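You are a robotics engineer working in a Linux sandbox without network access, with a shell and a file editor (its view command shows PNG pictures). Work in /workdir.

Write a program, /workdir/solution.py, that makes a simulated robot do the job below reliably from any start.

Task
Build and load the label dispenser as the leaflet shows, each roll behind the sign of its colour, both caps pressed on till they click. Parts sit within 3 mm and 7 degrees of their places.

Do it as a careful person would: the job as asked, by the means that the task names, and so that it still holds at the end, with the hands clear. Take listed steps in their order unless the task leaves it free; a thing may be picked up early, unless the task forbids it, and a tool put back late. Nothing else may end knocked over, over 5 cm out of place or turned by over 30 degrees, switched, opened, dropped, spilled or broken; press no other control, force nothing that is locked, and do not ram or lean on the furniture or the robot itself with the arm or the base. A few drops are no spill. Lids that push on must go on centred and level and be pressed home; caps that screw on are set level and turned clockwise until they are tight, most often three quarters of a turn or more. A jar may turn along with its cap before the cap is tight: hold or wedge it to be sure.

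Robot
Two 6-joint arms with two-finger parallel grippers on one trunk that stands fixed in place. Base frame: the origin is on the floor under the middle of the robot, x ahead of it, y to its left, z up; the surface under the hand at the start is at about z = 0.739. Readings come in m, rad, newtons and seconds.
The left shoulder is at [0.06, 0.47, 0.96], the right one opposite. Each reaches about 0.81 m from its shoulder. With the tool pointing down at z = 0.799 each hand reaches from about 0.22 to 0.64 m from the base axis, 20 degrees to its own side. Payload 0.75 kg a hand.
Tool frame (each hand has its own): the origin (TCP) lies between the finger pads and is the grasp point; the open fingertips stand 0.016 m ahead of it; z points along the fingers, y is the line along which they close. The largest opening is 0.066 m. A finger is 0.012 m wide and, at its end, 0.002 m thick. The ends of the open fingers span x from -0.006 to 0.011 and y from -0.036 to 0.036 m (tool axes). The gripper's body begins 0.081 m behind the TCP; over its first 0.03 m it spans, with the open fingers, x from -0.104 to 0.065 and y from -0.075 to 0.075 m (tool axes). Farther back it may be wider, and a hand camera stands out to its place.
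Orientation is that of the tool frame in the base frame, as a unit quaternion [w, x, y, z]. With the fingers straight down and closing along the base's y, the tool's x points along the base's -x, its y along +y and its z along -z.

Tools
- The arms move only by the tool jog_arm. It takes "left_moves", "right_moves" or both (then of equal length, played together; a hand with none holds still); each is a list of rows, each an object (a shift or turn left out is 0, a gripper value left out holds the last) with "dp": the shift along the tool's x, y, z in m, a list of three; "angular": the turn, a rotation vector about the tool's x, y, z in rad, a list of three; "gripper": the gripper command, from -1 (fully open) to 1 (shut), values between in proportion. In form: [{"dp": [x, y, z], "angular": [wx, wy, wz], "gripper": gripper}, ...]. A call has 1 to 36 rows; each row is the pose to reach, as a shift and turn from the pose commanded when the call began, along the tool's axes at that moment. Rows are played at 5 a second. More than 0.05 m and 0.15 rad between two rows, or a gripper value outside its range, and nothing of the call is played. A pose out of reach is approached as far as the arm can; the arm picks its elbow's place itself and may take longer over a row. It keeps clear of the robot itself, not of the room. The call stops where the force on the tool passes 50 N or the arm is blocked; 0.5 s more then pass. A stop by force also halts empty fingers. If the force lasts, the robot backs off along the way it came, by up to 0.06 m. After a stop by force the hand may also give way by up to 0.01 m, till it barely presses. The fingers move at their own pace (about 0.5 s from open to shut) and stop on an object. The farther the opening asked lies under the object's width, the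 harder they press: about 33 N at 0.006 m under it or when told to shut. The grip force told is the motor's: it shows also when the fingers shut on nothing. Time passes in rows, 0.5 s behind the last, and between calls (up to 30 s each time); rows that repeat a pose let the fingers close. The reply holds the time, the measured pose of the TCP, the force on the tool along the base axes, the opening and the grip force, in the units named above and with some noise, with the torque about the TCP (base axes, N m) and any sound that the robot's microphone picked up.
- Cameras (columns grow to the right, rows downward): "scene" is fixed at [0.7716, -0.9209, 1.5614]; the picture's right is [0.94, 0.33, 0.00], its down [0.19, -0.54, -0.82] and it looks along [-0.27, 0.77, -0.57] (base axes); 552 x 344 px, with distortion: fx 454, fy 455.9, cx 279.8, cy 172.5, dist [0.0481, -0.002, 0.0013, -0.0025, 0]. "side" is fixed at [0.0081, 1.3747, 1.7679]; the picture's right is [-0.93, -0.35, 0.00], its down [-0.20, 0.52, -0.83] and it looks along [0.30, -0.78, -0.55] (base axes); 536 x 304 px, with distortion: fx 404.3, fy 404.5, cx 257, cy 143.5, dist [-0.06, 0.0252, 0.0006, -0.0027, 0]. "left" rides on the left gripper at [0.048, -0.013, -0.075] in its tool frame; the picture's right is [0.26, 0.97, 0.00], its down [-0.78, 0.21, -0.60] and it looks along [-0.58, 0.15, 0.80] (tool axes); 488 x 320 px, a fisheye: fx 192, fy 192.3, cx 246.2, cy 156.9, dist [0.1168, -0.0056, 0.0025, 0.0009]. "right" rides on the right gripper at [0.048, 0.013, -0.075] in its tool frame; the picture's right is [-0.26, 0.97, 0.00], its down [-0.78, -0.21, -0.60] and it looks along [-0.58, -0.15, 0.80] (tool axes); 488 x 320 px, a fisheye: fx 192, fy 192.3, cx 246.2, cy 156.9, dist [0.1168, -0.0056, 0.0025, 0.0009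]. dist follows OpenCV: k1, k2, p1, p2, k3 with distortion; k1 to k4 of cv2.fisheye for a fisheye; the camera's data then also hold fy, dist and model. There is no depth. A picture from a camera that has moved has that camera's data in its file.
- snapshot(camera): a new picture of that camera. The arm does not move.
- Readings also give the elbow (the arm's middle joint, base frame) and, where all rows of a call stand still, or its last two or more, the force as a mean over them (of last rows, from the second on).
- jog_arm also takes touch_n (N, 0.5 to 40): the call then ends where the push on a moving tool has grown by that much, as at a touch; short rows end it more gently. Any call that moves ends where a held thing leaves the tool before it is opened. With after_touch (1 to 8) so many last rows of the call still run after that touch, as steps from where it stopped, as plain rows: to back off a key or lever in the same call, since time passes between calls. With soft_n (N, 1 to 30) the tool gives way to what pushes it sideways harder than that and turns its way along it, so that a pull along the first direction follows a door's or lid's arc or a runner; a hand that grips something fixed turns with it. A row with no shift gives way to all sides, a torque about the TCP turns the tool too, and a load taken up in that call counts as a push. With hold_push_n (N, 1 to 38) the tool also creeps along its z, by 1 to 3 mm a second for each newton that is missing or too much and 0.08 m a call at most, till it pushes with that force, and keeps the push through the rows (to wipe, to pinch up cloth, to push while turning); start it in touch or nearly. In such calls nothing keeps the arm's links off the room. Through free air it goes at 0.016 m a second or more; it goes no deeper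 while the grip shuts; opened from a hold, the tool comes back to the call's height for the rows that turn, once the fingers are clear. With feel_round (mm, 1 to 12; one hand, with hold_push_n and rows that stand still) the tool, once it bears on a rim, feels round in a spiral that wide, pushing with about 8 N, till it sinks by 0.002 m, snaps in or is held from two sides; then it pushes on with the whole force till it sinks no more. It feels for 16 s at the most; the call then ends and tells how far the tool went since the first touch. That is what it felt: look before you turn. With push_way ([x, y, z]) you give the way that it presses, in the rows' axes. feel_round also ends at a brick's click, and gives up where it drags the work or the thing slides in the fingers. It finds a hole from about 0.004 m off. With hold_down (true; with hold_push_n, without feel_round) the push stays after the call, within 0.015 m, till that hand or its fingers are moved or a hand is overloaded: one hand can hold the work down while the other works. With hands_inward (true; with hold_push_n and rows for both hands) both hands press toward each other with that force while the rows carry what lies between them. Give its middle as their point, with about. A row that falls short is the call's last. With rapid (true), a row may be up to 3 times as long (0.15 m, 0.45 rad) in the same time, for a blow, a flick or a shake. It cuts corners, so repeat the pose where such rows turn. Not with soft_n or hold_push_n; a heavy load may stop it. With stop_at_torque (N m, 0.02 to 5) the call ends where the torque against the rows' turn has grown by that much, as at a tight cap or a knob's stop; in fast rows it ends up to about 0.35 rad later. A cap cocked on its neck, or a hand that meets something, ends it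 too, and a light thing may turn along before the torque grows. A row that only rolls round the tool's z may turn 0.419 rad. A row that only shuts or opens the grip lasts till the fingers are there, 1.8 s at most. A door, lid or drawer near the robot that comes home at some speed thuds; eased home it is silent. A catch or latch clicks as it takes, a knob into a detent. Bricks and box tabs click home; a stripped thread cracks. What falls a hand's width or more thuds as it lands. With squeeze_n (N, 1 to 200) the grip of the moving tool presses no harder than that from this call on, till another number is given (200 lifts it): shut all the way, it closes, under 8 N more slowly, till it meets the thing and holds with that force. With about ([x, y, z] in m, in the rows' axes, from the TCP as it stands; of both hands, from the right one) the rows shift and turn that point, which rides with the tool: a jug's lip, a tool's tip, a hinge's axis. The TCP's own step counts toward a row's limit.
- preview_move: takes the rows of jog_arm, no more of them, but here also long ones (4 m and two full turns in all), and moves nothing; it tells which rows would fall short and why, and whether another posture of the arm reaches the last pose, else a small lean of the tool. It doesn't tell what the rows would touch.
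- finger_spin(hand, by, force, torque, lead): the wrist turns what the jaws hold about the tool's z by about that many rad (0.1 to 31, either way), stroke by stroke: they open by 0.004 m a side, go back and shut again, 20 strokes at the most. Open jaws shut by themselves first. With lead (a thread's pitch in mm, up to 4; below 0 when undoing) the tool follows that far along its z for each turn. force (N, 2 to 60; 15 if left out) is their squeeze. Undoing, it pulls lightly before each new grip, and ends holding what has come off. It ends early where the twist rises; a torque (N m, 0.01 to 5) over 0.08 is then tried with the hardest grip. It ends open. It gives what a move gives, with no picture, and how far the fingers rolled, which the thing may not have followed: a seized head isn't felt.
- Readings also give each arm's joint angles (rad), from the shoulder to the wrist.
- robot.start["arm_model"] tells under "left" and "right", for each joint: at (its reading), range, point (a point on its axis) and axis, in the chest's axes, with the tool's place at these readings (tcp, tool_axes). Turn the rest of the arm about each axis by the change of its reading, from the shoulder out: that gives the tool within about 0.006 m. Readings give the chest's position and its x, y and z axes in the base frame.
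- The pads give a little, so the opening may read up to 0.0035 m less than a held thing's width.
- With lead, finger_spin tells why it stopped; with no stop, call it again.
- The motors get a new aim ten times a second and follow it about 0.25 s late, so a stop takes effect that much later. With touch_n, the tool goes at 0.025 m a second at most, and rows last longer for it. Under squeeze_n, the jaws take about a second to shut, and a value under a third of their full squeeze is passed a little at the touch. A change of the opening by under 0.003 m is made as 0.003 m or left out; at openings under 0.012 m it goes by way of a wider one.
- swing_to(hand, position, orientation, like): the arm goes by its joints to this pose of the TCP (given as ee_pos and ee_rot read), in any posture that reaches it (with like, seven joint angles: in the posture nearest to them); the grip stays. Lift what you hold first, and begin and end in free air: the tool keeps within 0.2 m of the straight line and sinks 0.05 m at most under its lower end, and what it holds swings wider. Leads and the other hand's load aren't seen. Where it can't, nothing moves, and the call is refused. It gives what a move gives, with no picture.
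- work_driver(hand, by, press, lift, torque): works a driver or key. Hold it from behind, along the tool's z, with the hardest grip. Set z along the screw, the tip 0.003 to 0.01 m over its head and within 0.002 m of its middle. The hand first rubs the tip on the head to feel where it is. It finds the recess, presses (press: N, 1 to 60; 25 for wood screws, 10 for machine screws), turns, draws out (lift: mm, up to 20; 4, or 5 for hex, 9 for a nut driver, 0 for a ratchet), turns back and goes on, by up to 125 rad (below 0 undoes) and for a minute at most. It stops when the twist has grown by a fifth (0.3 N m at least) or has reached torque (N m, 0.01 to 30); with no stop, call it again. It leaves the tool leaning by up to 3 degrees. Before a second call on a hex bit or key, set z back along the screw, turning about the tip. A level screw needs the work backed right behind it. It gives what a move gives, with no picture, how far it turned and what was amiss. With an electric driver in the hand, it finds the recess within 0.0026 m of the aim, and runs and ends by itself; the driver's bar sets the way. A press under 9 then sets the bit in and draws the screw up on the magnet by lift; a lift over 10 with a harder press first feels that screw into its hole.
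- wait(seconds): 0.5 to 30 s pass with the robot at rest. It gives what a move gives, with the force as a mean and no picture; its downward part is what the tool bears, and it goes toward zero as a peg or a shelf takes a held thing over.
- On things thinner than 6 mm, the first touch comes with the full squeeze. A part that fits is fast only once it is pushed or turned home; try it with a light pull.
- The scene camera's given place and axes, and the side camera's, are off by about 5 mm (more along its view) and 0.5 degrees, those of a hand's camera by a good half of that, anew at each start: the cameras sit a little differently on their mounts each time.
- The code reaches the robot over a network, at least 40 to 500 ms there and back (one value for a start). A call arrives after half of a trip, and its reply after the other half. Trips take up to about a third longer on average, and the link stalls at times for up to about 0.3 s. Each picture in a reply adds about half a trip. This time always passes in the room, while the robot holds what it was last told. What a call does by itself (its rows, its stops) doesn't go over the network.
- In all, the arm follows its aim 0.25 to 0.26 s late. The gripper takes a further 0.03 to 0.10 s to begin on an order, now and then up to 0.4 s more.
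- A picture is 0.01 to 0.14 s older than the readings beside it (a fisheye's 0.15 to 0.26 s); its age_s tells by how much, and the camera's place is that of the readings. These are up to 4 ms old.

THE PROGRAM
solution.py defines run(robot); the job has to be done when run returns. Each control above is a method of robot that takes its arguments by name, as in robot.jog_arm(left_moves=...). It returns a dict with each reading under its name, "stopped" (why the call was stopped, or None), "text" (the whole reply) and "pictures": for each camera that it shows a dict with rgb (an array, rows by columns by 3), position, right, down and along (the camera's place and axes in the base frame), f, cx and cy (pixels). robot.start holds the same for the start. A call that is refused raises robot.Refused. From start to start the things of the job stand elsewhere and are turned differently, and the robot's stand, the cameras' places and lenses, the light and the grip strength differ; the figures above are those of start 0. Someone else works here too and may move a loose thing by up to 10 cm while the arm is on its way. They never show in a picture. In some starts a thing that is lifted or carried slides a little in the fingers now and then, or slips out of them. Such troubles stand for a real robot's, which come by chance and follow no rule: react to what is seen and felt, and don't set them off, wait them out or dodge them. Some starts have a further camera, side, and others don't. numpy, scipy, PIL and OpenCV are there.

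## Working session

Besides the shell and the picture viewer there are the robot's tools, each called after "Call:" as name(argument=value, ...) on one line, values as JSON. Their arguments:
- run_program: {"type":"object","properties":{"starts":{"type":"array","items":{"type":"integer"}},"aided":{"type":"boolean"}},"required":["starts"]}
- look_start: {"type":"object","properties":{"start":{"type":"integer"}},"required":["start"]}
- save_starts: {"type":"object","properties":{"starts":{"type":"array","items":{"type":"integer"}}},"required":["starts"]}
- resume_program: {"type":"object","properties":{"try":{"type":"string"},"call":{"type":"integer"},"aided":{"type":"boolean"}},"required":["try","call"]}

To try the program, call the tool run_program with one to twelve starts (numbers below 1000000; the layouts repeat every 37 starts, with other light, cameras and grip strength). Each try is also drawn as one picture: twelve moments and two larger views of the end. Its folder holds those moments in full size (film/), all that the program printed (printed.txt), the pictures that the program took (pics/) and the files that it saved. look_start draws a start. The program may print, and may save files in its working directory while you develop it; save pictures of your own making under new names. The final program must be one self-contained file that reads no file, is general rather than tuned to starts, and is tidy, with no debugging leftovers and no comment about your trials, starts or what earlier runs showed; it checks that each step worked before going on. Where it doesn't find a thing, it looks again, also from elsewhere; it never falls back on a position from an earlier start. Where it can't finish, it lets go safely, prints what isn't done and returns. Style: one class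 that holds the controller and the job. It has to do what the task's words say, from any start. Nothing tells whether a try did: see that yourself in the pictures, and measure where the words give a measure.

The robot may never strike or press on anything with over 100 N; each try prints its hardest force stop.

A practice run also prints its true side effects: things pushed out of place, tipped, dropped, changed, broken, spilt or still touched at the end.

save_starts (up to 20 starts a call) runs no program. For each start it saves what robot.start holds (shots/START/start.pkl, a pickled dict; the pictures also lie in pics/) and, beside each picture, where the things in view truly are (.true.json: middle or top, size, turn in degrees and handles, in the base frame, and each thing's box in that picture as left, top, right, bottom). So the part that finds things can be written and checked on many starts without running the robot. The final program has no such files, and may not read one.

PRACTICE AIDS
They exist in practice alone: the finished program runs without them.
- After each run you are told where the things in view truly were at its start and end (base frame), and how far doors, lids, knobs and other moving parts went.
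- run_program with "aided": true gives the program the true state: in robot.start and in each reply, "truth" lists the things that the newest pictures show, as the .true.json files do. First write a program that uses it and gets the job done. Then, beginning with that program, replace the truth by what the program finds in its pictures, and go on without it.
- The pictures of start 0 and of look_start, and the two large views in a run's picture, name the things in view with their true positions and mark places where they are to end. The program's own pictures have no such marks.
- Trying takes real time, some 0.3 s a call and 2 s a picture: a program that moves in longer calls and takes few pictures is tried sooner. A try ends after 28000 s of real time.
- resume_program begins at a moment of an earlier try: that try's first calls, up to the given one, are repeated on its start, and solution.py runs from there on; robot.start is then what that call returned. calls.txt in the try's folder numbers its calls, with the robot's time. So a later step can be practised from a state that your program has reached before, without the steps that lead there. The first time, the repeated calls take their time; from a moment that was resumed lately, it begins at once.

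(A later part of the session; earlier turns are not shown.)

```bash
cd /workdir && ls && wc -l *.py && cat job.py
```

```text
P.json
__pycache__
an5.pkl
bak
bench.py
bench2.py
brief.sh
capshape.py
collar.py
cols.py
data.py
dev.py
dims.py
ed.py
err.py
face.py
job.py
kin.py
kit.py
layouts.py
loc.pkl
mont.py
mounts.pkl
multi.py
old
ortho.py
pics
resight.py
resume.txt
runs
shots
show.py
solution.py
start0
t_all.py
t_bind.py
t_board.py
t_dbg.py
t_end.py
t_fr.py
t_fr2.py
t_fr3.py
t_gap.py
t_plan.py
t_tr.py
t_watch.py
t_why.py
tr.py
tru.py
up.py
v
vis.py
    30 bench.py
    25 bench2.py
    21 capshape.py
    20 collar.py
    21 cols.py
     8 data.py
    93 dev.py
    24 dims.py
     7 ed.py
    44 err.py
    22 face.py
   573 job.py
    52 kin.py
   148 kit.py
    18 layouts.py
    17 mont.py
    12 multi.py
    14 ortho.py
    11 resight.py
    31 show.py
    15 solution.py
    33 t_all.py
    17 t_bind.py
    18 t_board.py
    17 t_dbg.py
    18 t_end.py
    18 t_fr.py
    27 t_fr2.py
    18 t_fr3.py
    14 t_gap.py
    16 t_plan.py
    10 t_tr.py
    18 t_watch.py
    25 t_why.py
    22 tr.py
    11 tru.py
     8 up.py
   397 vis.py
  1893 total
from kit import *
# ---------------------------------------------------------------- the job
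class Dispenser:
    """Builds and loads the label dispenser. Poses are in the board's frame, in mm and rad."""

    def __init__(self, robot):
        self.robot, self.now, self.heard = robot, robot.start, ''
        self.origin = pose((465, 0, 752))
        arm_spread = [0.02, 0.015, 0.015, 0.05, 0.05, 0.06] + [1.5] * 3 + [0.005] * 3 + [2] * 3
        self.errors = np.zeros(36)
        self.doubt = np.diag(np.array([10, 10, 10, 0.004, 0.004, 0.01] + arm_spread * 2) ** 2)
        self.arms = [NS(name=name, side=side, errors=slice(at, at + 15), local=pose(), part=None, opening=66.0,
                        way=np.zeros(6), learnt=np.zeros((3, 6)))
                     for name, side, at in (('left', 1, 6), ('right', -1, 21))]
        for arm in self.arms:
            arm.command = read_pose(self.now, arm.name)
            arm.q = joints(arm.name, arm.command)
            arm.mount = inv(arm.command) @ camera_pose(self.now['pictures'][arm.name])
        self.things = {'board': NS(name='board', solids=BOARD, pose=pose(), steady=True, holder=None, done=False),
                       'base': NS(name='base', solids=BASE, pose=pose((40, 0, 0)), steady=True, holder=None, done=True)}
        self.parts = []
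        for name, kind, start, anchor, place in parts_list():
            steady = name.split()[-1] not in ('roller', 'cap', 'roll')
            self.things[name] = NS(name=name, kind=kind, solids=kind.solids, pose=pose(start), anchor=anchor,
                                   place=pose(place), steady=steady, holder=None, hold=None, done=False)
            self.parts.append(self.things[name])

    # ------------------------------------------------------------ where the tools truly are
    def model(self, arm, q, errors):
        """The tool's pose for joint readings q, given the errors of the board's place and of the arm."""
        own = errors[arm.errors]
        return inv(nudge(self.origin, errors[:6])) @ pose(own[12:]) @ nudge(chain(arm.name, q + own[:6])[0], own[6:12])

    def tool(self, arm, q=None):
        return self.model(arm, arm.q if q is None else q, self.errors) @ arm.local

    def solve(self, arm, T, reach=602.5):
        """The joint readings at which the tool truly stands at the poses T."""
        own = self.errors[arm.errors]
        before = pose(-own[12:]) @ nudge(self.origin, self.errors[:6])
        return joints(arm.name, before @ T @ inv(pose(own[6:9], own[9:12]) @ arm.local), reach) - own[:6]

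    def slopes(self, arm):
        """How the tool's pose changes, in its own axes, with each of the errors."""
        back, H = inv(self.model(arm, arm.q, self.errors)), np.zeros((6, 36))
        for k in (*range(6), *range(36)[arm.errors]):
            H[:, k] = twist(back @ self.model(arm, arm.q, self.errors + 1e-5 * np.eye(36)[k])) / 1e-5
        return H

    def calibrate(self, arm, seen, cov):
        """Takes a seen pose of the tool into the estimate of the errors."""
        noise = cov + np.diag([0.35] * 3 + [0.0025] * 3) ** 2
        prior = self.errors
        for _ in range(2):
            H = self.slopes(arm)
            gain = self.doubt @ H.T @ inv(H @ self.doubt @ H.T + noise)
            miss = twist(inv(self.model(arm, arm.q, self.errors)) @ seen)
            self.errors = prior + gain @ (miss + H @ (self.errors - prior))
        self.doubt = self.doubt - gain @ H @ self.doubt
        self.doubt = (self.doubt + self.doubt.T) / 2
        arm.local = inv(self.model(arm, arm.q, self.errors)) @ seen

    # ------------------------------------------------------------ moving
    def call(self, control, **arguments):
        self.now = getattr(self.robot, control)(**arguments)
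        self.heard += str(self.now.get('heard', ''))
        for arm in self.arms:
            arm.q = joints(arm.name, read_pose(self.now, arm.name))
            if arm.part:
                arm.part.pose = self.tool(arm) @ arm.part.hold

    def sync(self, arm, T=None):
        """Commands a known pose, by default the present one, so that later rows count from it."""
        arm.command = chain(arm.name, arm.q + lag(arm.q)[0])[0] if T is None else T
        arm.way = np.zeros(6)
        x, y, z, w = Rotation.from_matrix(arm.command[:3, :3]).as_quat()
        self.call('swing_to', hand=arm.name, position=(arm.command[:3, 3] / 1000).tolist(), orientation=[w, x, y, z],
                  like=list(self.now[arm.name + '_joint angles']))

    def send(self, arm, commands, opening=None):
        """Plays commanded poses (base frame) as rows."""
        poses = [arm.command]
        for T in commands:
            start, step = poses[-1], twist(inv(poses[-1]) @ T)
            count = int(max(np.linalg.norm(step[:3]) / 46, np.linalg.norm(step[3:]) / 0.14)) + 1
            poses += [nudge(start, step * (k + 1) / count) for k in range(count)]
        arm.opening = arm.opening if opening is None else opening
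        for first in range(1, len(poses), 36):
            steps = [twist(inv(arm.command) @ T) for T in poses[first:first + 36]]
            rows = [dict(dp=(d[:3] / 1000).tolist(), angular=d[3:].tolist(), gripper=1 - arm.opening / 33) for d in steps]
            self.call('jog_arm', **{arm.name + '_moves': rows})
            arm.command = poses[first + len(rows) - 1]
            if self.now['stopped']:
                arm.command, arm.way = read_pose(self.now, arm.name), np.zeros(6)
                raise RuntimeError(self.now['stopped'])

    def play(self, arm, path, opening=None, pace=30.0, learn=True, rest=2, push=0.0):
        """Runs the joints through the readings in path, commanded ahead by their sag, friction and a downward push."""
        commands, last = [], arm.q
        for goal in path:
            J = chain(arm.name, (last + goal) / 2)[1]
            lever = np.maximum(np.linalg.norm(J[:3], axis=0), 100)
            arm.way = np.where(np.abs(goal - last) * lever > 0.3, np.sign(goal - last), arm.way)
            motion = J @ (goal - last)
            count = int(max(np.linalg.norm(motion[:3]), 280 * np.linalg.norm(motion[3:])) / pace) + 1
            for q in np.linspace(last, goal, count + 1)[1:]:
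                sag, friction = lag(q)
                ahead = sag + arm.way * friction + arm.learnt[arm.way.astype(int), range(6)] - push * J[2] / STIFFNESS
                commands.append(chain(arm.name, q + ahead)[0])
            last = goal
        self.send(arm, commands + commands[-1:] * rest, opening)
        if learn and last[2] > 0.55:
            miss = np.clip(last - arm.q, -0.012, 0.012)
            arm.learnt = np.clip(arm.learnt + 0.12 * miss, -0.02, 0.02)
            arm.learnt[arm.way.astype(int), range(6)] += 0.2 * miss

    def line(self, arm, T, **how):
        """Moves the tool straight to T."""
        start = self.tool(arm)
        step = twist(inv(start) @ T)
        count = int(max(np.linalg.norm(step[:3]) / 25, np.linalg.norm(step[3:]) / 0.1)) + 1
        self.play(arm, [self.solve(arm, nudge(start, step * (k + 1) / count)) for k in range(count)], **how)

    def settle(self, arm, T, within, tries=3):
        """Moves the tool to T again until it is no farther off than within, sideways."""
        for _ in range(tries):
            off = self.tool(arm)[:3, 3] - T[:3, 3]
            turn = np.linalg.norm(twist(inv(T) @ self.tool(arm))[3:])
            if np.hypot(*off[:2]) < within and abs(off[2]) < within + 1.5 and turn < 0.008 + 0.006 * within:
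                return
            self.line(arm, T, pace=10)

    def bodies(self, without=None):
        """The things of the job, as (solids, pose) pairs."""
        return [(t.solids, t.pose) for t in self.things.values() if not (without and t.name == without.name)]

    def other(self, arm):
        return self.arms[arm.side > 0]

    def hand(self, arm):
        return gripper(round(self.width(arm))).solids, self.tool(arm)

    def width(self, arm):
        return self.now[arm.name + '_gripper_width'] * 1000

    def travel(self, arm, T, opening=None):
        """Moves the tool to T: up, across at a height that clears everything, and down."""
        points = gripper(round(max(self.width(arm), opening or 0))).points
        if arm.part:
            points = np.r_[points, apply(arm.part.hold, surface(arm.part.solids, 6))]
        around = self.bodies(arm.part) + [self.hand(self.other(arm)), (LEAFLET, pose())]
        room = lambda q: clearance(apply(self.tool(arm, q), points), around, 25.0)
        start, goal, best = self.tool(arm), self.solve(arm, T), (-np.inf, None)
        needed = 25 if np.abs(goal - arm.q).max() > 0.25 else min(room(arm.q), room(goal)) - 1
        for height in (0, 90, 120, 150, 180, 210, 240, 270):
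            tops = [self.solve(arm, pose((0, 0, max(height - end[2, 3], 0))) @ end, 600) for end in (start, T)]
            tops = np.clip(tops, *LIMITS.T)
            way = np.linspace(*tops, int(np.abs(tops[1] - tops[0]).max() / 0.04) + 2)
            least = min(room(q) for q in way)
            if least > best[0] + 1:
                best = least, [tops[0], *way[::3], tops[1], tops[1], goal]
            if least >= needed:
                break
        self.play(arm, best[1], opening, rest=3)

    def park(self, arm):
        spot = inv(self.origin) @ pose((290, 440 * arm.side, 980)) @ DOWN
        if np.linalg.norm(self.tool(arm)[:3, 3] - spot[:3, 3]) > 30:
            self.travel(arm, spot)

    def grip(self, arm, opening):
        self.send(arm, [arm.command] * 2, opening)

    # ------------------------------------------------------------ seeing
    def find_board(self):
        """Finds the board in the pictures of the fixed cameras."""
        bodies, found = self.bodies(), []
        for name in ('scene', 'side'):
            for seed in range(4 if name in self.now['pictures'] else 0):
                pic = self.robot.snapshot(camera=name)['pictures'][name] if seed else self.now['pictures'][name]
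                eye = camera_pose(pic)
                place = lambda z: inv(pose((465, 0, 752) + z[:3] * (70, 90, 10), z[3:] * (0.005, 0.005, 0.1))) @ eye
                camera, score = match_colours(make_view(pic), place(np.zeros(6)), bodies, place, seed=seed)
                if score > 0.55:
                    found.append(twist(eye @ inv(camera)))
                    break
        if not found:
            raise RuntimeError('the board is not in sight')
        x, y, z, _, _, yaw = np.mean(found, 0)
        self.origin = pose((x, y, z), (0, 0, yaw))

    def shift(self, thing, T):
        """Gives a thing a new pose; what is mounted on it goes along."""
        for part in self.parts:
            if part.done and part.anchor == thing.name:
                self.shift(part, T @ inv(thing.pose) @ part.pose)
        thing.pose = T
        if thing.holder:
            thing.hold = inv(self.tool(thing.holder)) @ T

    def look(self, arm):
        """Takes a picture with a hand's camera, and learns from it where the tool and the base are."""
        pic = self.robot.snapshot(camera=arm.name)['pictures'][arm.name]
        view = make_view(pic, arm.mount, self.width(arm) + 2 * bool(arm.part))
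        view.arm, view.others, base = arm, [self.hand(self.other(arm))], self.things['base']
        H = self.slopes(arm)
        spread = np.linalg.cholesky(2 * H @ self.doubt @ H.T + np.diag([0.8] * 3 + [0.006] * 3) ** 2)
        tool, bodies = self.model(arm, arm.q, self.errors), self.bodies()
        used = [k for k, t in enumerate(self.things.values()) if t.steady]
        room = [k for k, t in enumerate(self.things.values()) if t is not arm.part]
        built = [k for k, t in enumerate(self.things.values()) if t.done]
        for rough in (False, True)[int(np.abs(spread[3:]).max() > 0.025):]:
            guess = tool
            if rough:
                wide = spread + np.diag([2] * 3 + [0.01] * 3)
                guess = match_colours(view, tool @ arm.mount, bodies, lambda z: nudge(tool, wide @ z) @ arm.mount)[0] @ inv(arm.mount)
            view.camera = guess @ arm.mount
            fit = track([view], bodies, used, [(room, guess, np.diag([4] * 3 + [0.025] * 3) if rough else spread),
                                               (built, base.pose, np.diag([0.4, 0.4, 0.03, 1e-4, 1e-4, 0.003]))], (10, 3, 2, 2)[1 - rough:])
            if fit.seen > 80 and fit.match > 0.5:
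                self.calibrate(arm, guess @ inv(nudge(pose(), fit.twists[0])), fit.cov[:6, :6])
                self.shift(base, nudge(base.pose, fit.twists[1] / 2))
                break
        view.camera, view.fit = self.tool(arm) @ arm.mount, fit
        if arm.part:
            arm.part.pose = self.tool(arm) @ arm.part.hold
        return view

    def look_twice(self, arm):
        return [self.look(self.other(arm)), self.look(arm)]

    def watch(self, arm, part, goal):
        """Brings an idle hand to where its camera sees from the side how the other one sets a part down at goal."""
        worker = self.other(arm)
        poses = [goal, pose((0, 0, part.kind.depth + 12)) @ goal]
        P = np.concatenate([apply(T, surface(part.solids, 25)) for T in poses])
        P = P[::len(P) // 60 + 1]
        cameras = pose(P.mean(0)) @ viewpoints(arm.side)
        tools = cameras @ pose(-arm.mount[:3, 3])
        sights = P.mean(0) - cameras[:, :3, 3]
        solids, held = self.hand(worker)
        hands = [(solids, T @ inv(part.pose) @ held) for T in poses] if part.holder else [(solids, held)]
        costs = (awkwardness(self.solve(arm, tools, np.inf)) + np.linalg.norm(sights, axis=1) / 50
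                 + 3 * (1 - np.abs(unit(sights) @ held[:3, 1])))
        around, best = self.bodies(part) + hands, (np.inf, None)
        for k in np.argsort(costs):
            if costs[k] >= best[0] - 0.5:
                break
            room = clearance(apply(tools[k], gripper(66).points), around + [(solids, held), (part.solids, part.pose)], 45.0)
< truncated lines 343-409 >
...   @lru_cache(None)
        def exact(n):
            best, slack = (np.inf, 0), 0.0
            for k in np.argsort(cost[:, n]):
                if cost[k, n] >= best[0] - slack:
                    break
                slack += 0.25
                points = apply(T[k, n], gripper(int(min(widths[n] + gap, 66))).points)
                room = clearance(points, around, 8.0)
                if room > -1 and clearance(points, [(part.solids, where)], 2.0) > 0.5:
                    best = min(best, (cost[k, n] + 5 * shortfall(room, 8) + 6 * shortfall(room, 1.5), k))
            return best
        return NS(floor=cost.min(0), exact=exact)

    def plan(self, part, goal):
        """The best way to bring a part to goal: by one hand, or by two that hand it over."""
        kind, goal = part.kind, pose((0, 0, part.kind.drop)) @ goal
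        ends = {arm.name: self.choices(arm, part, goal, kind.grasps, kind.widths, 6) for arm in self.arms}
        if part.holder:
            arm, grasps, widths = part.holder, inv(part.hold)[None], np.array([part.width])
            starts = [(arm, NS(floor=np.zeros(1), exact=lambda n: (0, 0)), self.choices(arm, part, goal, grasps, widths, 6))]
        else:
            grasps, widths = kind.grasps, kind.widths
            starts = [(arm, self.choices(arm, part, part.pose, grasps, widths, 12), ends[arm.name]) for arm in self.arms]
        best = NS(cost=np.inf)
        for arm, start, end in starts:
            for n in np.argsort(start.floor + end.floor):
                if start.floor[n] + end.floor[n] >= best.cost:
                    break
                if end.exact(n)[0] + start.floor[n] < best.cost and start.exact(n)[0] + end.exact(n)[0] < best.cost:
                    best = NS(cost=start.exact(n)[0] + end.exact(n)[0], arm=arm, taker=None, width=widths[n],
                              grasp=kind.turns[start.exact(n)[1]] @ grasps[n], turn=kind.turns[end.exact(n)[1]])
        for arm, start, _ in starts if kind is not CAP else ():
            taker = self.other(arm)
            best = self.plan_handover(part, arm, start, grasps, widths, taker, ends[taker.name], best)
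        return best

    def route(self, part):
        """The plan that brings a part to its place or, if that is hard, to a spare place on the way."""
        best = self.plan(part, self.target(part))
        best.anchor, best.place, best.final = part.anchor, part.place, True
        for anchor, place in part.kind.spares if best.cost > 12 else ():
            where = self.things[anchor].pose @ place
            others = [(p.solids, p.pose) for p in self.parts if not p.holder]
            if clearance(apply(where, [part.kind.middle]), others) > 10:
                plan = self.plan(part, where)
                if plan.cost + 6 < best.cost:
                    plan.cost += 6 + self.plan(NS(**{**vars(part), 'pose': where, 'holder': None}), self.target(part)).cost
                    plan.anchor, plan.place, plan.final = anchor, place, False
                    best = min(best, plan, key=lambda p: p.cost)
        return best

    def plan_handover(self, part, giver, start, grasps, widths, taker, end, best):
        """A better plan than best in which the giver hands the part to the taker, or else best."""
        kind, risk = part.kind, 3.0
        a, b = np.nonzero(start.floor[:, None] + end.floor + risk < best.cost)
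        if not len(a):
            return best
        balls = np.array([(3, 0, 11, 1), (0, 0, -25, 1), (0, 0, -60, 1), (0, 0, -110, 1), (-69, 0, -115, 1), (0, 0, -190, 1)]).T
        radii = np.array([6, 17, 24, 35, 35, 35])
        mine, theirs = (grasps @ balls)[:, :3], (kind.turns[:, None] @ kind.grasps @ balls)[:, :, :3]
        pairs = []
        for k in range(len(kind.turns)):
            gaps = np.linalg.norm(mine[a][..., None] - theirs[k, b][:, :, None], axis=1) - radii - radii[:, None]
            near = (np.maximum(np.array([16, 25, 30, 50, 50, 200]) - gaps.min(1), 0) / (8, 15, 20, 40, 40, 100)) ** 2
            fine = gaps.min((1, 2)) > 5
            pairs.append(np.c_[start.floor[a] + end.floor[b] + near.sum(1) + risk, a, b, np.full(len(a), k)][fine])
        pairs, tested = np.concatenate(pairs), 0
        for floor, *indices in pairs[np.argsort(pairs[:, 0])]:
            m, n, k = map(int, indices)
            if floor >= best.cost or tested > (400 if best.cost == np.inf else 40):
                break
            cost = floor + end.exact(n)[0] - end.floor[n]
            if cost >= best.cost or cost + start.exact(m)[0] - start.floor[m] >= best.cost:
                continue
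            cost += start.exact(m)[0] - start.floor[m]
            tested += 1
            turn = kind.turns[start.exact(m)[1]]
            first, second = turn @ grasps[m], turn @ kind.turns[k] @ kind.grasps[n]
            room = min(clearance(apply(second @ pose((0, 0, -back)), gripper(int(min(kind.widths[n] + 20, 66))).points),
                                 [(gripper(int(widths[m] + 8)).solids, first)]) for back in (0, 20))
            if room > 4:
                strain, meeting = self.meeting(part, giver, first, taker, second)
                cost += strain + (12 - room) ** 2 / 24
                if cost < best.cost:
                    best = NS(cost=cost, arm=giver, width=widths[m], grasp=first, taker=taker, meeting=meeting,
                              second=second, second_width=kind.widths[n])
        return best

    def meeting(self, part, giver, first, taker, second):
        """The easiest pose of a part in the air at which both hands can hold it, with its cost."""
        across = (apply(first, (0, 0, -HAND)) - apply(second, (0, 0, -HAND))) * giver.side
        level = pose(w=Rotation.align_vectors([(0, 1, 0)], [across])[0].as_rotvec()) @ pose(-(first + second)[:3, 3] / 2)
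        where = inv(self.origin) @ meetings() @ pose((0, 0, 0)) @ level
        where[:, 2, 3] += 190 - apply(inv(self.origin), (0, 0, 0))[2]
        cost = self.strain(giver, part, where, first) + self.strain(taker, part, where, second)
        for grasp in (first, second):
            T = where @ grasp
            cost += np.maximum(T[:, 2, 2] + 0.7, 0) + np.where(T[:, 2, 2] > 0.15, np.inf, 0)
        return cost.min(), where[cost.argmin()]

    # ------------------------------------------------------------ handling a part
    def backed(self, T, distance, part=None):
        """A grasp pose drawn back: upward between the fingers, or along them if the other hand holds the part."""
        way = -T[:3, 2] if part and part.holder else unit(np.array([0, 0, 1]) - T[2, 1] * T[:3, 1])
        return pose(way * distance) @ T

    def take(self, arm, part, grasp, width):
        """Closes an arm's fingers on a part, after looking where it is."""
        opening = min(width + 14, 66)
        self.travel(arm, self.backed(part.pose @ grasp, 50, part), min(width + 30, 66))
        spread = np.array([1.2, 1.2, 1.2, 0.015, 0.015, 0.015] if part.holder else [1.2, 1.2, 0.2, 0.002, 0.002, 0.01])
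        if not self.sight([self.look(arm)], part, part.pose, spread) and not part.holder:
            raise RuntimeError(f'the {part.name} is not where it was')
        self.line(arm, self.backed(part.pose @ grasp, 22, part), opening=opening, pace=15)
        self.settle(arm, self.backed(part.pose @ grasp, 22, part), 1.5)
        self.sight([self.look(arm)], part, part.pose, spread * 0.7)
        self.line(arm, part.pose @ grasp, pace=6)
        self.settle(arm, part.pose @ grasp, 1.2)
        self.grip(arm, 0)
        if not width - 4.5 < self.width(arm) < width + 2.5:
            self.grip(arm, opening)
            raise RuntimeError(f'the fingers missed the {part.name}')
        off = twist(inv(grasp) @ inv(part.pose) @ self.tool(arm)) * (1, 0, 1, 0, 1, 0)
        giver, part.holder, arm.part, part.width, part.steady = part.holder, arm, part, width, False
        part.hold = inv(nudge(grasp, off))
        if giver:
            giver.part = None
            self.grip(giver, min(self.width(giver) + 18, 66))
            self.line(giver, self.tool(giver) @ pose((0, 0, -50)), pace=12)
            self.park(giver)
        else:
            self.line(arm, pose((0, 0, 25)) @ self.tool(arm), pace=6)
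        self.sight_held([self.look(arm)], arm)

    def aim(self, arm, anchor):
        """Looks from both hands at the held part and at what it goes on."""
        views = self.look_twice(arm)
        if anchor.name == 'guide bar':
            self.sight(views, anchor, anchor.pose, np.multiply(BAR.play, 0.3))
        return self.sight_held(views, arm)

    def misfit(self, part, goal):
        """How far a part's middle is from where goal puts it, and its turn from there, leaving out its symmetries."""
        turns, middle = part.kind.turns, part.kind.middle
        T = inv(goal) @ part.pose
        turn = twist(max(T @ turns, key=lambda M: np.trace(M)))[3:]
        if len(turns) > 2:
            turn *= np.abs(twist(turns[1])[3:]) < 1e-6
        return apply(T, middle) - middle, turn

    def sunk(self, part, seat, slack):
        """Whether a part stands in its seat, its higher end no more than slack above it."""
        shift, turn = self.misfit(part, seat)
        return shift[2] + np.abs(turn[[1, 0]]) @ part.solids[0].hi[:2] < slack and np.hypot(*shift[:2]) < 5

    def stir(self, arm, T, radius, push):
        """Leads the tool round T in a small circle while it pushes down."""
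        ring = [(radius * np.cos(a), radius * np.sin(a), 0) for a in np.arange(8) * np.pi / 4] + [(0, 0, 0)]
        self.play(arm, [self.solve(arm, pose(aside) @ T) for aside in ring], learn=False, rest=1, push=push)

    def lower(self, arm, goal):
        """Lowers the held part toward goal, stirring it where it catches."""
        part = arm.part
        height = lambda: part.pose[2, 3] - goal[2, 3]
        above = lambda level: pose((0, 0, level)) @ goal @ inv(part.hold)
        level, floor = part.kind.depth + 2, part.kind.drop
        while level > floor and height() > floor + 0.7:
            level = max(level - 3.5, floor)
            self.line(arm, above(level), pace=3, learn=False, rest=1)
            if height() - level > 2.8:
                level = height()
                self.stir(arm, above(level - 0.5), 1.8, 2.5)
                if height() > level - 1.5:
                    return
                level = height()

    def press(self, part):
        """Presses on a cap with shut fingers, harder and harder; tells whether it clicked."""
        options = [(self.choices(arm, part, part.pose, PRESSES, np.zeros(len(PRESSES)), 0), arm) for arm in self.arms]
        (_, k), n, arm = min(((option.exact(n), n, arm) for option, arm in options for n in np.argsort(option.floor)[:5]),
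                             key=lambda choice: choice[0])
        above = lambda height: pose((0, 0, height)) @ part.pose @ CAP.turns[k] @ PRESSES[n]
        self.park(self.other(arm))
        self.travel(arm, above(25), 30)
        self.sight([self.look(arm)], part, part.pose, np.multiply(CAP.play, 0.5))
        self.line(arm, above(10), opening=0, pace=6)
        self.settle(arm, above(5), 1.0)
        self.line(arm, above(-4), pace=2, learn=False)
        for push in range(8, 50, 4):
            if 'snap' not in self.heard and self.now[arm.name + '_wrist_force'][2] < 43:
                self.play(arm, [arm.q], learn=False, push=push)
        self.line(arm, above(25), pace=5, learn=False)
        return 'snap' in self.heard

    def release(self, arm):
        """Lets go of the held part where it is and draws the fingers away."""
        part = arm.part
        arm.way = np.zeros(6)
        self.play(arm, [arm.q], learn=False)
        arm.part = part.holder = None
        self.grip(arm, min(part.width + 7, 66))
        self.line(arm, self.backed(self.tool(arm), 40), pace=6)

    def put(self, arm, plan):
        """Sets the held part down as planned, trying again while it lands on a rim; tells whether it let go."""
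        part, anchor = arm.part, self.things[plan.anchor]
        depth = part.kind.depth
        goal = lambda aside=(0, 0): pose((*aside, 0)) @ anchor.pose @ plan.place @ plan.turn
        above = lambda height, aside=(0, 0): pose((0, 0, height)) @ goal(aside) @ inv(part.hold)
        self.travel(arm, above(depth + 28))
        self.watch(self.other(arm), part, goal())
        self.aim(arm, anchor)
        self.heard = ''
        for attempt in range(10):
            slip = np.abs(twist(part.hold @ plan.grasp) / (6, 6, 6, 0.15, 0.15, 0.15)).max()
            if slip > (1 if awkwardness(self.solve(arm, above(depth), np.inf)) < np.inf else 0.1):
                return False
            self.line(arm, above(depth + 10), pace=8)
            aside = 0.4 * max(attempt - 2, 0) ** 0.7 * np.array([np.cos(2.4 * attempt), np.sin(2.4 * attempt)])
            self.aim(arm, anchor)
            self.line(arm, above(depth + 5, aside), pace=5)
            self.settle(arm, above(depth + 4, aside), 0.9)
            self.lower(arm, goal(aside))
            self.aim(arm, anchor)
            if self.sunk(part, anchor.pose @ plan.place, part.kind.drop + (4 if attempt < 2 else 5)):
                self.release(arm)
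                return True
            self.line(arm, pose((0, 0, goal()[2, 3] + depth + 12 - part.pose[2, 3])) @ self.tool(arm), pace=4)
        raise RuntimeError(f'the {part.name} does not go in')

    def advance(self, part):
        """Takes the next step with a part: picks it up, hands it over, or sets it down and checks how it sits."""
        plan = self.route(part)
        if plan.cost == np.inf:
            raise RuntimeError(f'no hand can bring the {part.name} to its place')
        arm = plan.arm
        self.park(self.other(arm))
        if not part.holder:
            self.take(arm, part, plan.grasp, plan.width)
        elif plan.taker:
            self.travel(arm, plan.meeting @ plan.grasp)
            self.sight_held([self.look(arm)], arm)
            self.take(plan.taker, part, plan.second, plan.second_width)
        elif self.put(arm, plan):
            part.done = self.seated(self.look_twice(arm), part, self.things[plan.anchor].pose @ plan.place) and plan.final
            if part.done and part.kind is CAP:
                part.done = 'snap' in self.heard or self.press(part) or self.press(part)
            part.steady = part.done and (part.kind is DIVIDER or part.kind is BAR)

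    def seated(self, views, part, seat):
        """Finds from views how a part lies at its seat; tells whether it is down in it and centred."""
        snug = self.fit(views, part, seat, seat, part.kind.play, 8)
        loose = self.fit(views, part, seat, seat, [2, 3, 4, 0.04, 0.04, 0.03], 14)
        fit = loose if loose.match > snug.match + 0.15 else snug
        self.shift(part, fit.pose)
        shift, turn = self.misfit(part, seat)
        return fit.match > 0.45 and np.abs(shift / (4, 2 if 'roll' in part.name else 4, 3.5)).max() < 1 and np.linalg.norm(turn) < 0.1
```

```bash
cd /workdir && cat kit.py && cat dev.py solution.py brief.sh
```

```text
from kin import *
# ---------------------------------------------------------------- the kit
# The board's frame: origin on the middle of its top, x away from the robot, y to the robot's left.
GREY, TABLE, WOOD, DARK_WOOD = (132, 135, 135), (75, 115, 92), (165, 140, 100), (100, 85, 60)
SLATE, BLACK, WHITE, STEEL, RUBBER = (50, 57, 66), (8, 8, 10), (185, 185, 175), (185, 186, 188), (44, 45, 46)
COLOURS = dict(red=(170, 55, 58), yellow=(185, 157, 45), green=(58, 128, 68))
LANES = dict(red=60, yellow=0, green=-60)
SLOTS = (90, 30, -30, -90)
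DOWN = pose(w=(0, np.pi, 0))
PINCH = np.array([2.5, 0, 9])

def about(middle, half):
    return middle - half, middle + half

BOARD = [box((-900, 900), (-1200, 1200), (-40, -12), TABLE, edges=''),
         box((-150, 150), (-390, 390), (-12, 0), GREY, DARK_WOOD),
         box((17, 133), (175, 345), (0, 10), WOOD),
         *(box(about(40 + s * 90.7, 3.6), (-134.3, 134.3), (0, 6), WOOD) for s in (-1, 1)),
         *(box((-47, 127), about(s * 130.7, 3.6), (0, 6), WOOD) for s in (-1, 1)),
         *(box((-120, -20), about(y, 4), (0, 16), WOOD) for y in (180, 340)),
         *(box(about(-105, 18), about(y, 3.8), (0, 8), WOOD) for y in (-65, 65)),
         *(box(about(-20 + s * 5.4, 1.5), about(y, 22), (0, 8), WOOD) for y in (-190, -265, -340) for s in (-1, 1)),
         *(box(about(-20, 3.9), about(y + s * 20.5, 1.5), (0, 8), WOOD) for y in (-190, -265, -340) for s in (-1, 1)),
         *(box(about(85 + x, 4.5), about(y, 20), (0, abs(x) / 2 - 5), WOOD, edges='')
           for y in (-180, -265, -350) for x in (-25, -16, 16, 25))]
BASE = [box((-85, 85), (-125, 125), (0, 18), SLATE),
        *(box(about(24, 50.6), about(y, 3), (18, 18.02), BLACK) for y in SLOTS),
        *(cylinder(2, (-64, y), 11, (18, 28), SLATE, (30, 34, 40)) for y in (-98, 98)),
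        *(cylinder(2, (-64, y), 3, (28, 49), STEEL, (130, 130, 130)) for y in (-98, 98))]
LEAFLET = [box((178, 400), (-600, 600), (-12, 330), WHITE)]

def grasps(axis, width, points, angles):
    """Tool poses in a part's frame that pinch it along an axis at points, leaning by angles from above."""
    out = []
    for point, angle, flip in product(points, np.radians(angles), (0, 1)):
        T = pose(point, np.eye(3)[axis] * angle) @ pose(w=(0, 0, np.pi * (flip + (axis == 0) / 2)))
        out.append((T @ DOWN @ pose(-PINCH), width))
    return out

def spins(axis, count):
    return [pose(w=np.eye(3)[axis] * 2 * np.pi * k / count) for k in range(count)]

def kind(solids, grips, turns, middle, drop=0, spares=(), **facts):
    """A kind of part.

    turns are its symmetries, middle its centre of mass, weight in N. Its seat is depth deep and leaves it play
    in the six motions; it is let go from the height drop. spares are places to set it down on the way."""
    return NS(solids=solids, grasps=np.array([g for g, _ in grips]), widths=np.array([w for _, w in grips]),
              turns=np.array(turns), middle=np.array(middle, float), drop=drop, spares=spares, **facts)

LEANS = np.arange(-75, 76, 5)
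DIVIDER = kind([box((-50, 50), (-2.6, 2.6), (0, 39.3), WHITE),
                *(box(about(x, half - bevel), (-2.6, 2.6), (39.3, 51 + bevel), WHITE, edges=edges)
                  for x, half in ((-41.3, 8.7), (0, 19.5), (41.3, 8.7)) for bevel, edges in ((0, 'z'), (4, 'xy')))],
               grasps(1, 5, [(x, 0, z) for x, z in ((-42, 45), (-40, 33), (-20, 33), (0, 38), (20, 33), (40, 33), (42, 45))], LEANS),
               spins(2, 2), middle=(0, 0, 26), weight=0.35, depth=12, play=(0.2, 0.15, 0.03, 0.03, 0.001, 0.002))
ROLLER = kind([cylinder(1, (0, 0), 6, (-95, 95), STEEL, (150, 152, 155), edges=''),
               *(cylinder(1, (0, 0), 8.8, (s * 95.3, s * 103.9), RUBBER) for s in (-1, 1))],
              grasps(0, 12, [(0, y, 0) for y in (-18, -9, 0, 9, 18)], LEANS[1::2]),
              spins(1, 24), middle=(0, 0, 0), weight=1.0, depth=16, play=(0.3, 2, 0.05, 0.001, 0.001, 0.002),
              drop=6, spares=[('base', pose((-2, 0, 51.1))), ('base', pose((-40, 0, 27)))])
BAR = kind([box((-11.9, 11.9), (-109.8, 109.8), (0, 12), STEEL),
            *(cylinder(2, (0, y), 4.6, (12, 12.02), (30, 30, 30)) for y in (-98, 98)),
            *(box((-3.8, 3.8), about(y, 18.7), (12, 12.02), (110, 112, 115)) for y in LANES.values())],
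           grasps(0, 24, [(0, y, 7) for y in (-20, -10, 0, 10, 20)], LEANS),
           spins(2, 1), middle=(0, 0, 6), weight=1.0, depth=21, play=(1, 1, 0.03, 0.001, 0.001, 0.008))
CAP = kind([cylinder(2, (0, 0), 9.4, (0, 16), (27, 28, 29), RUBBER), cylinder(2, (0, 0), 7.3, (16, 18), (27, 28, 29), RUBBER)],
           grasps(0, 19, [(0, 0, 13)], LEANS),
           spins(2, 24), middle=(0, 0, 9), weight=0.05, depth=9, play=(1, 1, 1, 0.001, 0.001, 0.001))
ROLLS = {name: kind([cylinder(1, (0, 0), 34.5, (-23, 23), colour, (205, 205, 200)),
                     cylinder(1, (0, 0), 34.52, (-20.9, 20.9), colour),
                     cylinder(1, (0, 0), 12.7, (-23.02, 23.02), (55, 40, 25))], grasps(1, 46, [(0, 0, 28)], LEANS[1::2]),
                    spins(1, 36), middle=(0, 0, 0), weight=1.2, depth=16, play=(0.4, 2, 0.4, 0.002, 0.001, 0.005))
         for name, colour in COLOURS.items()}
SIGNS = {name: kind([box((-3, 3), (-18, 18), (0, 35), colour)],
                    grasps(0, 6, [(0, -13, 29), (0, 0, 25), (0, 13, 29)], LEANS) + grasps(1, 36, [(0, 0, 26)], LEANS),
                    spins(2, 1), middle=(0, 0, 17), weight=0.6, depth=9, play=(0.5, 0.5, 0.1, 0.005, 0.05, 0.02))
         for name, colour in COLOURS.items()}
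# Poses of the shut fingers with their lowest corner just over the middle of a cap.
PRESSES = np.array([pose((0, 0, 19), (0, a, 0)) @ DOWN @ pose((5 * np.sign(a) - 3.3, 0, -18)) for a in np.radians(LEANS[5:-5])])

def parts_list():
    """The parts in the leaflet's order: name, kind, place in the kit, what it goes on, and where on that."""
    parts = [(f'divider {k + 1}', DIVIDER, (75, 192.5 + 45 * k, 0), 'base', (24, y, 6)) for k, y in enumerate(SLOTS[::-1])]
    parts += [('far roller', ROLLER, (-98, 260, 16), 'base', (50, 0, 51.1)),
              ('near roller', ROLLER, (-42, 260, 16), 'base', (-2, 0, 51.1)),
              ('guide bar', BAR, (-105, 0, 8), 'base', (-64, 0, 28)),
              ('left cap', CAP, (-100, -200, 0), 'base', (-64, 98, 40)),
              ('right cap', CAP, (-100, -270, 0), 'base', (-64, -98, 40))]
    parts += [(f'{c} roll', ROLLS[c], (85, y, 34.5), 'base', (24, LANES[c], 81.6))
              for c, y in (('yellow', -350), ('red', -265), ('green', -180))]
    parts += [(f'{c} sign', SIGNS[c], (-20, y, 0), 'guide bar', (0, LANES[c], 3))
              for c, y in (('red', -340), ('yellow', -190), ('green', -265))]
    return parts

# ---------------------------------------------------------------- room to move
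def surface(solids, step):
    """Points spread over the surfaces of solids."""
    points = []
    for s in solids:
        axes = [np.linspace(a, b, int((b - a) / step) + 2) for a, b in zip(s.lo, s.hi)]
        P = np.stack(np.meshgrid(*axes), -1).reshape(-1, 3)
        P = P[((P == s.lo) | (P == s.hi)).any(1)]
        if s.axis is not None:
            out = (P - (s.lo + s.hi) / 2) * (np.arange(3) != s.axis)
            P = P - out * np.maximum(1 - s.radius / np.maximum(np.linalg.norm(out, axis=1, keepdims=True), 1e-6), 0)
        points.append(P)
    return np.concatenate(points)

@lru_cache(None)
def gripper(opening):
    """The gripper at an opening in whole mm, as blocks and as points on them."""
    fingers = []
    for (z1, z0), side in product(zip(SLICES, SLICES[1:]), (-1, 1)):
        x0, x1, _, y1 = finger(0.7 * z0 + 0.3 * z1)
        fingers.append(box((x0, x1), (side * opening / 2, side * (opening / 2 + y1)), (z0, z1), RUBBER, edges=''))
    body = [box((-35, 35), (-75, 75), (-135, -81), RUBBER, edges=''),
            box((-104, -35), (-35, 35), (-150, -81), RUBBER, edges=''),
            box((35, 65), (-32, 32), (-111, -72), RUBBER, edges=''),
            box((-35, 35), (-35, 35), (-235, -135), RUBBER, edges='')]
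    return NS(solids=fingers + body, points=np.r_[surface(fingers, 6), surface(body, 11)])

def clearance(P, bodies, limit=12.0):
    """The least distance, up to limit, from points to (solids, pose) bodies."""
    for solids, T in bodies:
        Q = (P - T[:3, 3]) @ T[:3, :3]
        lo, hi = Q.min(0), Q.max(0)
        for s in solids:
            if max(*(s.lo - hi), *(lo - s.hi)) < limit:
                off = np.abs(Q - (s.lo + s.hi) / 2)
                d = off - (s.hi - s.lo) / 2
                if s.axis is not None:
                    d = np.c_[d[:, s.axis], np.hypot(off[:, s.axis - 1], off[:, s.axis - 2]) - s.radius]
                limit = min(limit, (np.linalg.norm(np.maximum(d, 0), axis=1) + np.minimum(d.max(1), 0)).min())
    return limit

@lru_cache(None)
def meetings():
    """Poses between the arms, in the base frame but for their height, at which a part may change hands."""
    return np.array([pose((x, 0, 0), (0, 0, yaw)) @ pose(w=(roll, 0, 0)) @ pose(w=(0, pitch, 0)) for x, yaw, roll, pitch in
                     product((310, 370), (-0.3, 0, 0.3), (-0.3, 0, 0.3), np.arange(24) * np.pi / 12)])

@lru_cache(None)
def viewpoints(side):
    """Places on one side of a point, with the tool's axes, from which a hand's camera sees it past the fingers."""
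    return np.array([pose(w=(0, 0, -side * bearing)) @ pose(w=(0, rise - np.pi / 2, 0)) @ pose((0, 0, distance), (np.pi, 0, 0))
                     @ pose(w=(0, 0, roll)) @ pose(w=(0, 0.26, 0)) for bearing, rise, distance, roll in
                     product((0.4, 0.7, 1.0, 1.3), (0.55, 0.8), (190, 230, 280), (-1.4, -0.7, 0, 0.7, 1.4))])
import sys; sys.path.insert(0,'/workdir')
import job, vis, time, pickle, traceback
from job import *
np.set_printoptions(suppress=True,linewidth=200,precision=1)
def f6(d): return f'[{d[0]:.1f} {d[1]:.1f} {d[2]:.1f} | {d[3]*1e3:.0f} {d[4]*1e3:.0f} {d[5]*1e3:.0f}]'
class Spy:
    def __init__(s,r,d): s.r=r; s.truth=r.start.get('truth'); s.d=d
    def __getattr__(s,k): return getattr(s.r,k)
    def snapshot(s,**k):
        o=s.r.snapshot(**k); s.truth=o.get('truth'); s.d.calls+=1
        pickle.dump((s.d.calls,s.d.now['t'],k['camera'],s.truth,nudge(s.d.origin,s.d.errors[:6]),{n:t.pose for n,t in s.d.things.items()}),open('truth.pkl','ab')); return o
class Dev(Dispenser):
    def __init__(self,robot):
        self.n=0; self.calls=0; super().__init__(Spy(robot,self))
    def say(self,*a):
        print(f"{self.calls}",*a,file=open('log.txt','a'))
    def call(self,control,**kw):
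        self.calls+=1; w=[self.width(a) for a in self.arms]
        try: super().call(control,**kw)
        finally:
            for l in self.now['text'].split('\n'):
                if not l.startswith(('t:','left','right','chest')) and l.strip(): self.say('TEXT',l[:200])
            if self.now['stopped']: self.say('STOPPED',self.now['stopped'])
            for a,w0 in zip(self.arms,w):
                if a.part and abs(self.width(a)-w0)>1.2: self.say('WIDTH',a.name,f'{w0:.1f} -> {self.width(a):.1f}')
    def look(self,arm):
        before=self.tool(arm); v=super().look(arm); self.n+=1; v.n=self.n
        self.say(f'  look {self.n}',arm.name[0],v.fit.seen,round(v.fit.match,2),f6(twist(inv(before)@self.tool(arm))),'base',f6(twist(self.things['base'].pose)-[40,0,0,0,0,0]),f'w {self.width(arm):.1f}')
        v.keep=dict(pic={k:x for k,x in v.pic.items() if k!='rgb'},png=cv2.imencode('.png',v.pic['rgb'])[1],hand=arm.name,mount=arm.mount,width=self.width(arm),truth=self.robot.truth,t=self.now['t'],call=self.calls,sights=[])
        self.keep(v); return v
    def keep(self,v):
        if not hasattr(v,'keep'): return
        held=[a.part.name for a in self.arms if a.part]
        pickle.dump(dict(v.keep,camera=v.camera,state={n:t.pose for n,t in self.things.items()},held=held[0] if held else None,tools=[(self.tool(a),self.width(a)) for a in self.arms],origin=nudge(self.origin,self.errors[:6])),open(f'view{v.n:03d}.pkl','wb'))
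    def fit(self,views,part,start,frame,spread,reach):
        f=super().fit(views,part,start,frame,spread,reach); self.fits=getattr(self,'fits',[])[-1:]+[f'{f.seen} {f.match:.2f} {f6(f.twists[0])}']
        if hasattr(views[-1],'keep'): views[-1].keep['sights'].append((part.name,start,frame,spread,[v.n for v in views if hasattr(v,'n')]))
        return f
    def sight(self,views,part,frame,spread):
        ok=super().sight(views,part,frame,spread); self.say('    sight',part.name,ok,*self.fits,'at',f6(twist(part.pose)))
        for v in views: self.keep(v)
        return ok
    def settle(self,arm,T,within,tries=3):
        t=[]; line=self.line
        off=lambda: f6(np.r_[self.tool(arm)[:3,3]-T[:3,3],twist(self.tool(arm)@inv(T))[3:]])
        t.append(off())
        def spy(*a,**k): line(*a,**k); t.append(off())
        self.line=spy
        try: return super().settle(arm,T,within,tries)
        finally: del self.line; self.say('    settle',*t)
    def route(self,part):
        t=time.process_time(); p=super().route(part); o=f'plan {part.name} {time.process_time()-t:.1f}s cost {p.cost:.1f}'
        if p.cost<np.inf: o+=f' {p.arm.name} at {apply(p.grasp,PINCH)} dir {(part.pose@p.grasp)[:2,2]*57} cam {(part.pose@p.grasp)[2,:3]@(48,0,-75):.0f}'+(f' HANDOVER {apply(p.second,PINCH)}' if p.taker else '')+' SPARE'*(not p.final)
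        self.say(o); return p
    def traced(self,tag,f,arm,goal):
        t=[]; play=self.play; part=arm.part
        def spy(a,path,**k):
            play(a,path,**k); T=self.tool(a,path[-1]); t.append(f"{'P%.0f_'%k['push'] if 'push' in k else ''}{(T@part.hold)[2,3]-goal[2,3]:.0f}:({part.pose[0,3]-goal[0,3]:.1f} {part.pose[1,3]-goal[1,3]:.1f} {part.pose[2,3]-goal[2,3]:.1f} F{self.now[arm.name+'_wrist_force'][2]:.0f})")
        self.play=spy
        try: return f(arm,goal)
        finally: del self.play; self.say(tag,*t,f6(twist(part.pose@inv(goal))).split('|')[1])
    def lower(self,arm,goal): return self.traced('  LOWER',super().lower,arm,goal)
    def press(self,part):
        t=[]; play=self.play
        def spy(a,path,*r,**k):
            play(a,path,*r,**k)
            if k.get('learn')==False: t.append(f"{a.name[0]}{k.get('push',0)}:{(apply(self.tool(a),(3.3,0,18))-part.pose[:3,3]).round(1)}F{self.now[a.name+'_wrist_force'][2]:.0f}")
        self.play=spy
        try: return super().press(part)
        finally: del self.play; self.say('  PRESS',*t[:1],*t[-3:-1])
    def sunk(self,part,goal,slack):
        r=super().sunk(part,goal,slack); self.say('  SUNK',r,f6(np.r_[self.misfit(part,goal)])); return r
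    def seated(self,views,part,seat):
        r=super().seated(views,part,seat); self.say('  SEAT',part.name,r,*self.fits)
        for v in views: self.keep(v)
        return r
    def take(self,arm,part,grasp,width):
        super().take(arm,part,grasp,width)
        if part.holder: self.say('  TOOK',part.name,f'w {self.width(arm):.1f}','slip',f6(twist(inv(part.hold)@inv(grasp))))
    def advance(self,part):
        self.save(); super().advance(part)
    def save(self):
        st={k:v for k,v in self.__dict__.items() if k not in('robot','now')}
        w=[a.window for a in self.arms]
        for a in self.arms: a.window=NS(free=a.window.free.astype(np.uint8),pic={k:x for k,x in a.window.pic.items() if k!='rgb'})
        pickle.dump(st,open(f'state_{self.calls}.pkl','wb'))
        for a,x in zip(self.arms,w): a.window=x
    @classmethod
    def load(cls,robot,path):
        d=cls.__new__(cls); d.__dict__.update(pickle.load(open(path,'rb'))); d.robot,d.now=Spy(robot,d),robot.start
        for name,kind,_,anchor,place in parts_list(): d.things[name].kind,d.things[name].solids,d.things[name].place=kind,kind.solids,pose(place)
        d.things['board'].done,d.things['base'].done=False,True
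        return d
import sys; sys.path.insert(0,'/workdir')
from dev import *
def run(robot):
    t=time.time(); state=open('/workdir/resume.txt').read().strip()
    if robot.start['t']>1: d=Dev.load(robot,'/workdir/runs/'+state)
    else: d=Dev(robot); d.survey()
    for p in d.parts[:9 if robot.start['t']>1 else 15]:
        try:
            for _ in range(8):
                if not p.done: d.advance(p)
        except Exception as e:
            d.say('TROUBLE',repr(e),traceback.format_exc() if type(e) is not RuntimeError else ''); d.robot.snapshot(camera='scene')
        if any(a.part for a in d.arms): break
    d.robot.snapshot(camera='scene')
    print('wall',round(time.time()-t),'cpu',round(time.process_time()),[p.name for p in d.parts if not p.done])
#!/bin/bash
# brief.sh RUN : the gist of a run's log
grep -h -e PRESS -e False -e TEXT -e STOP -e Error -e TROUBLE -e SEAT -e WIDTH -e 'not done' "${@:2}" /workdir/runs/$1*/log.txt | cut -c1-${W:-260}
```

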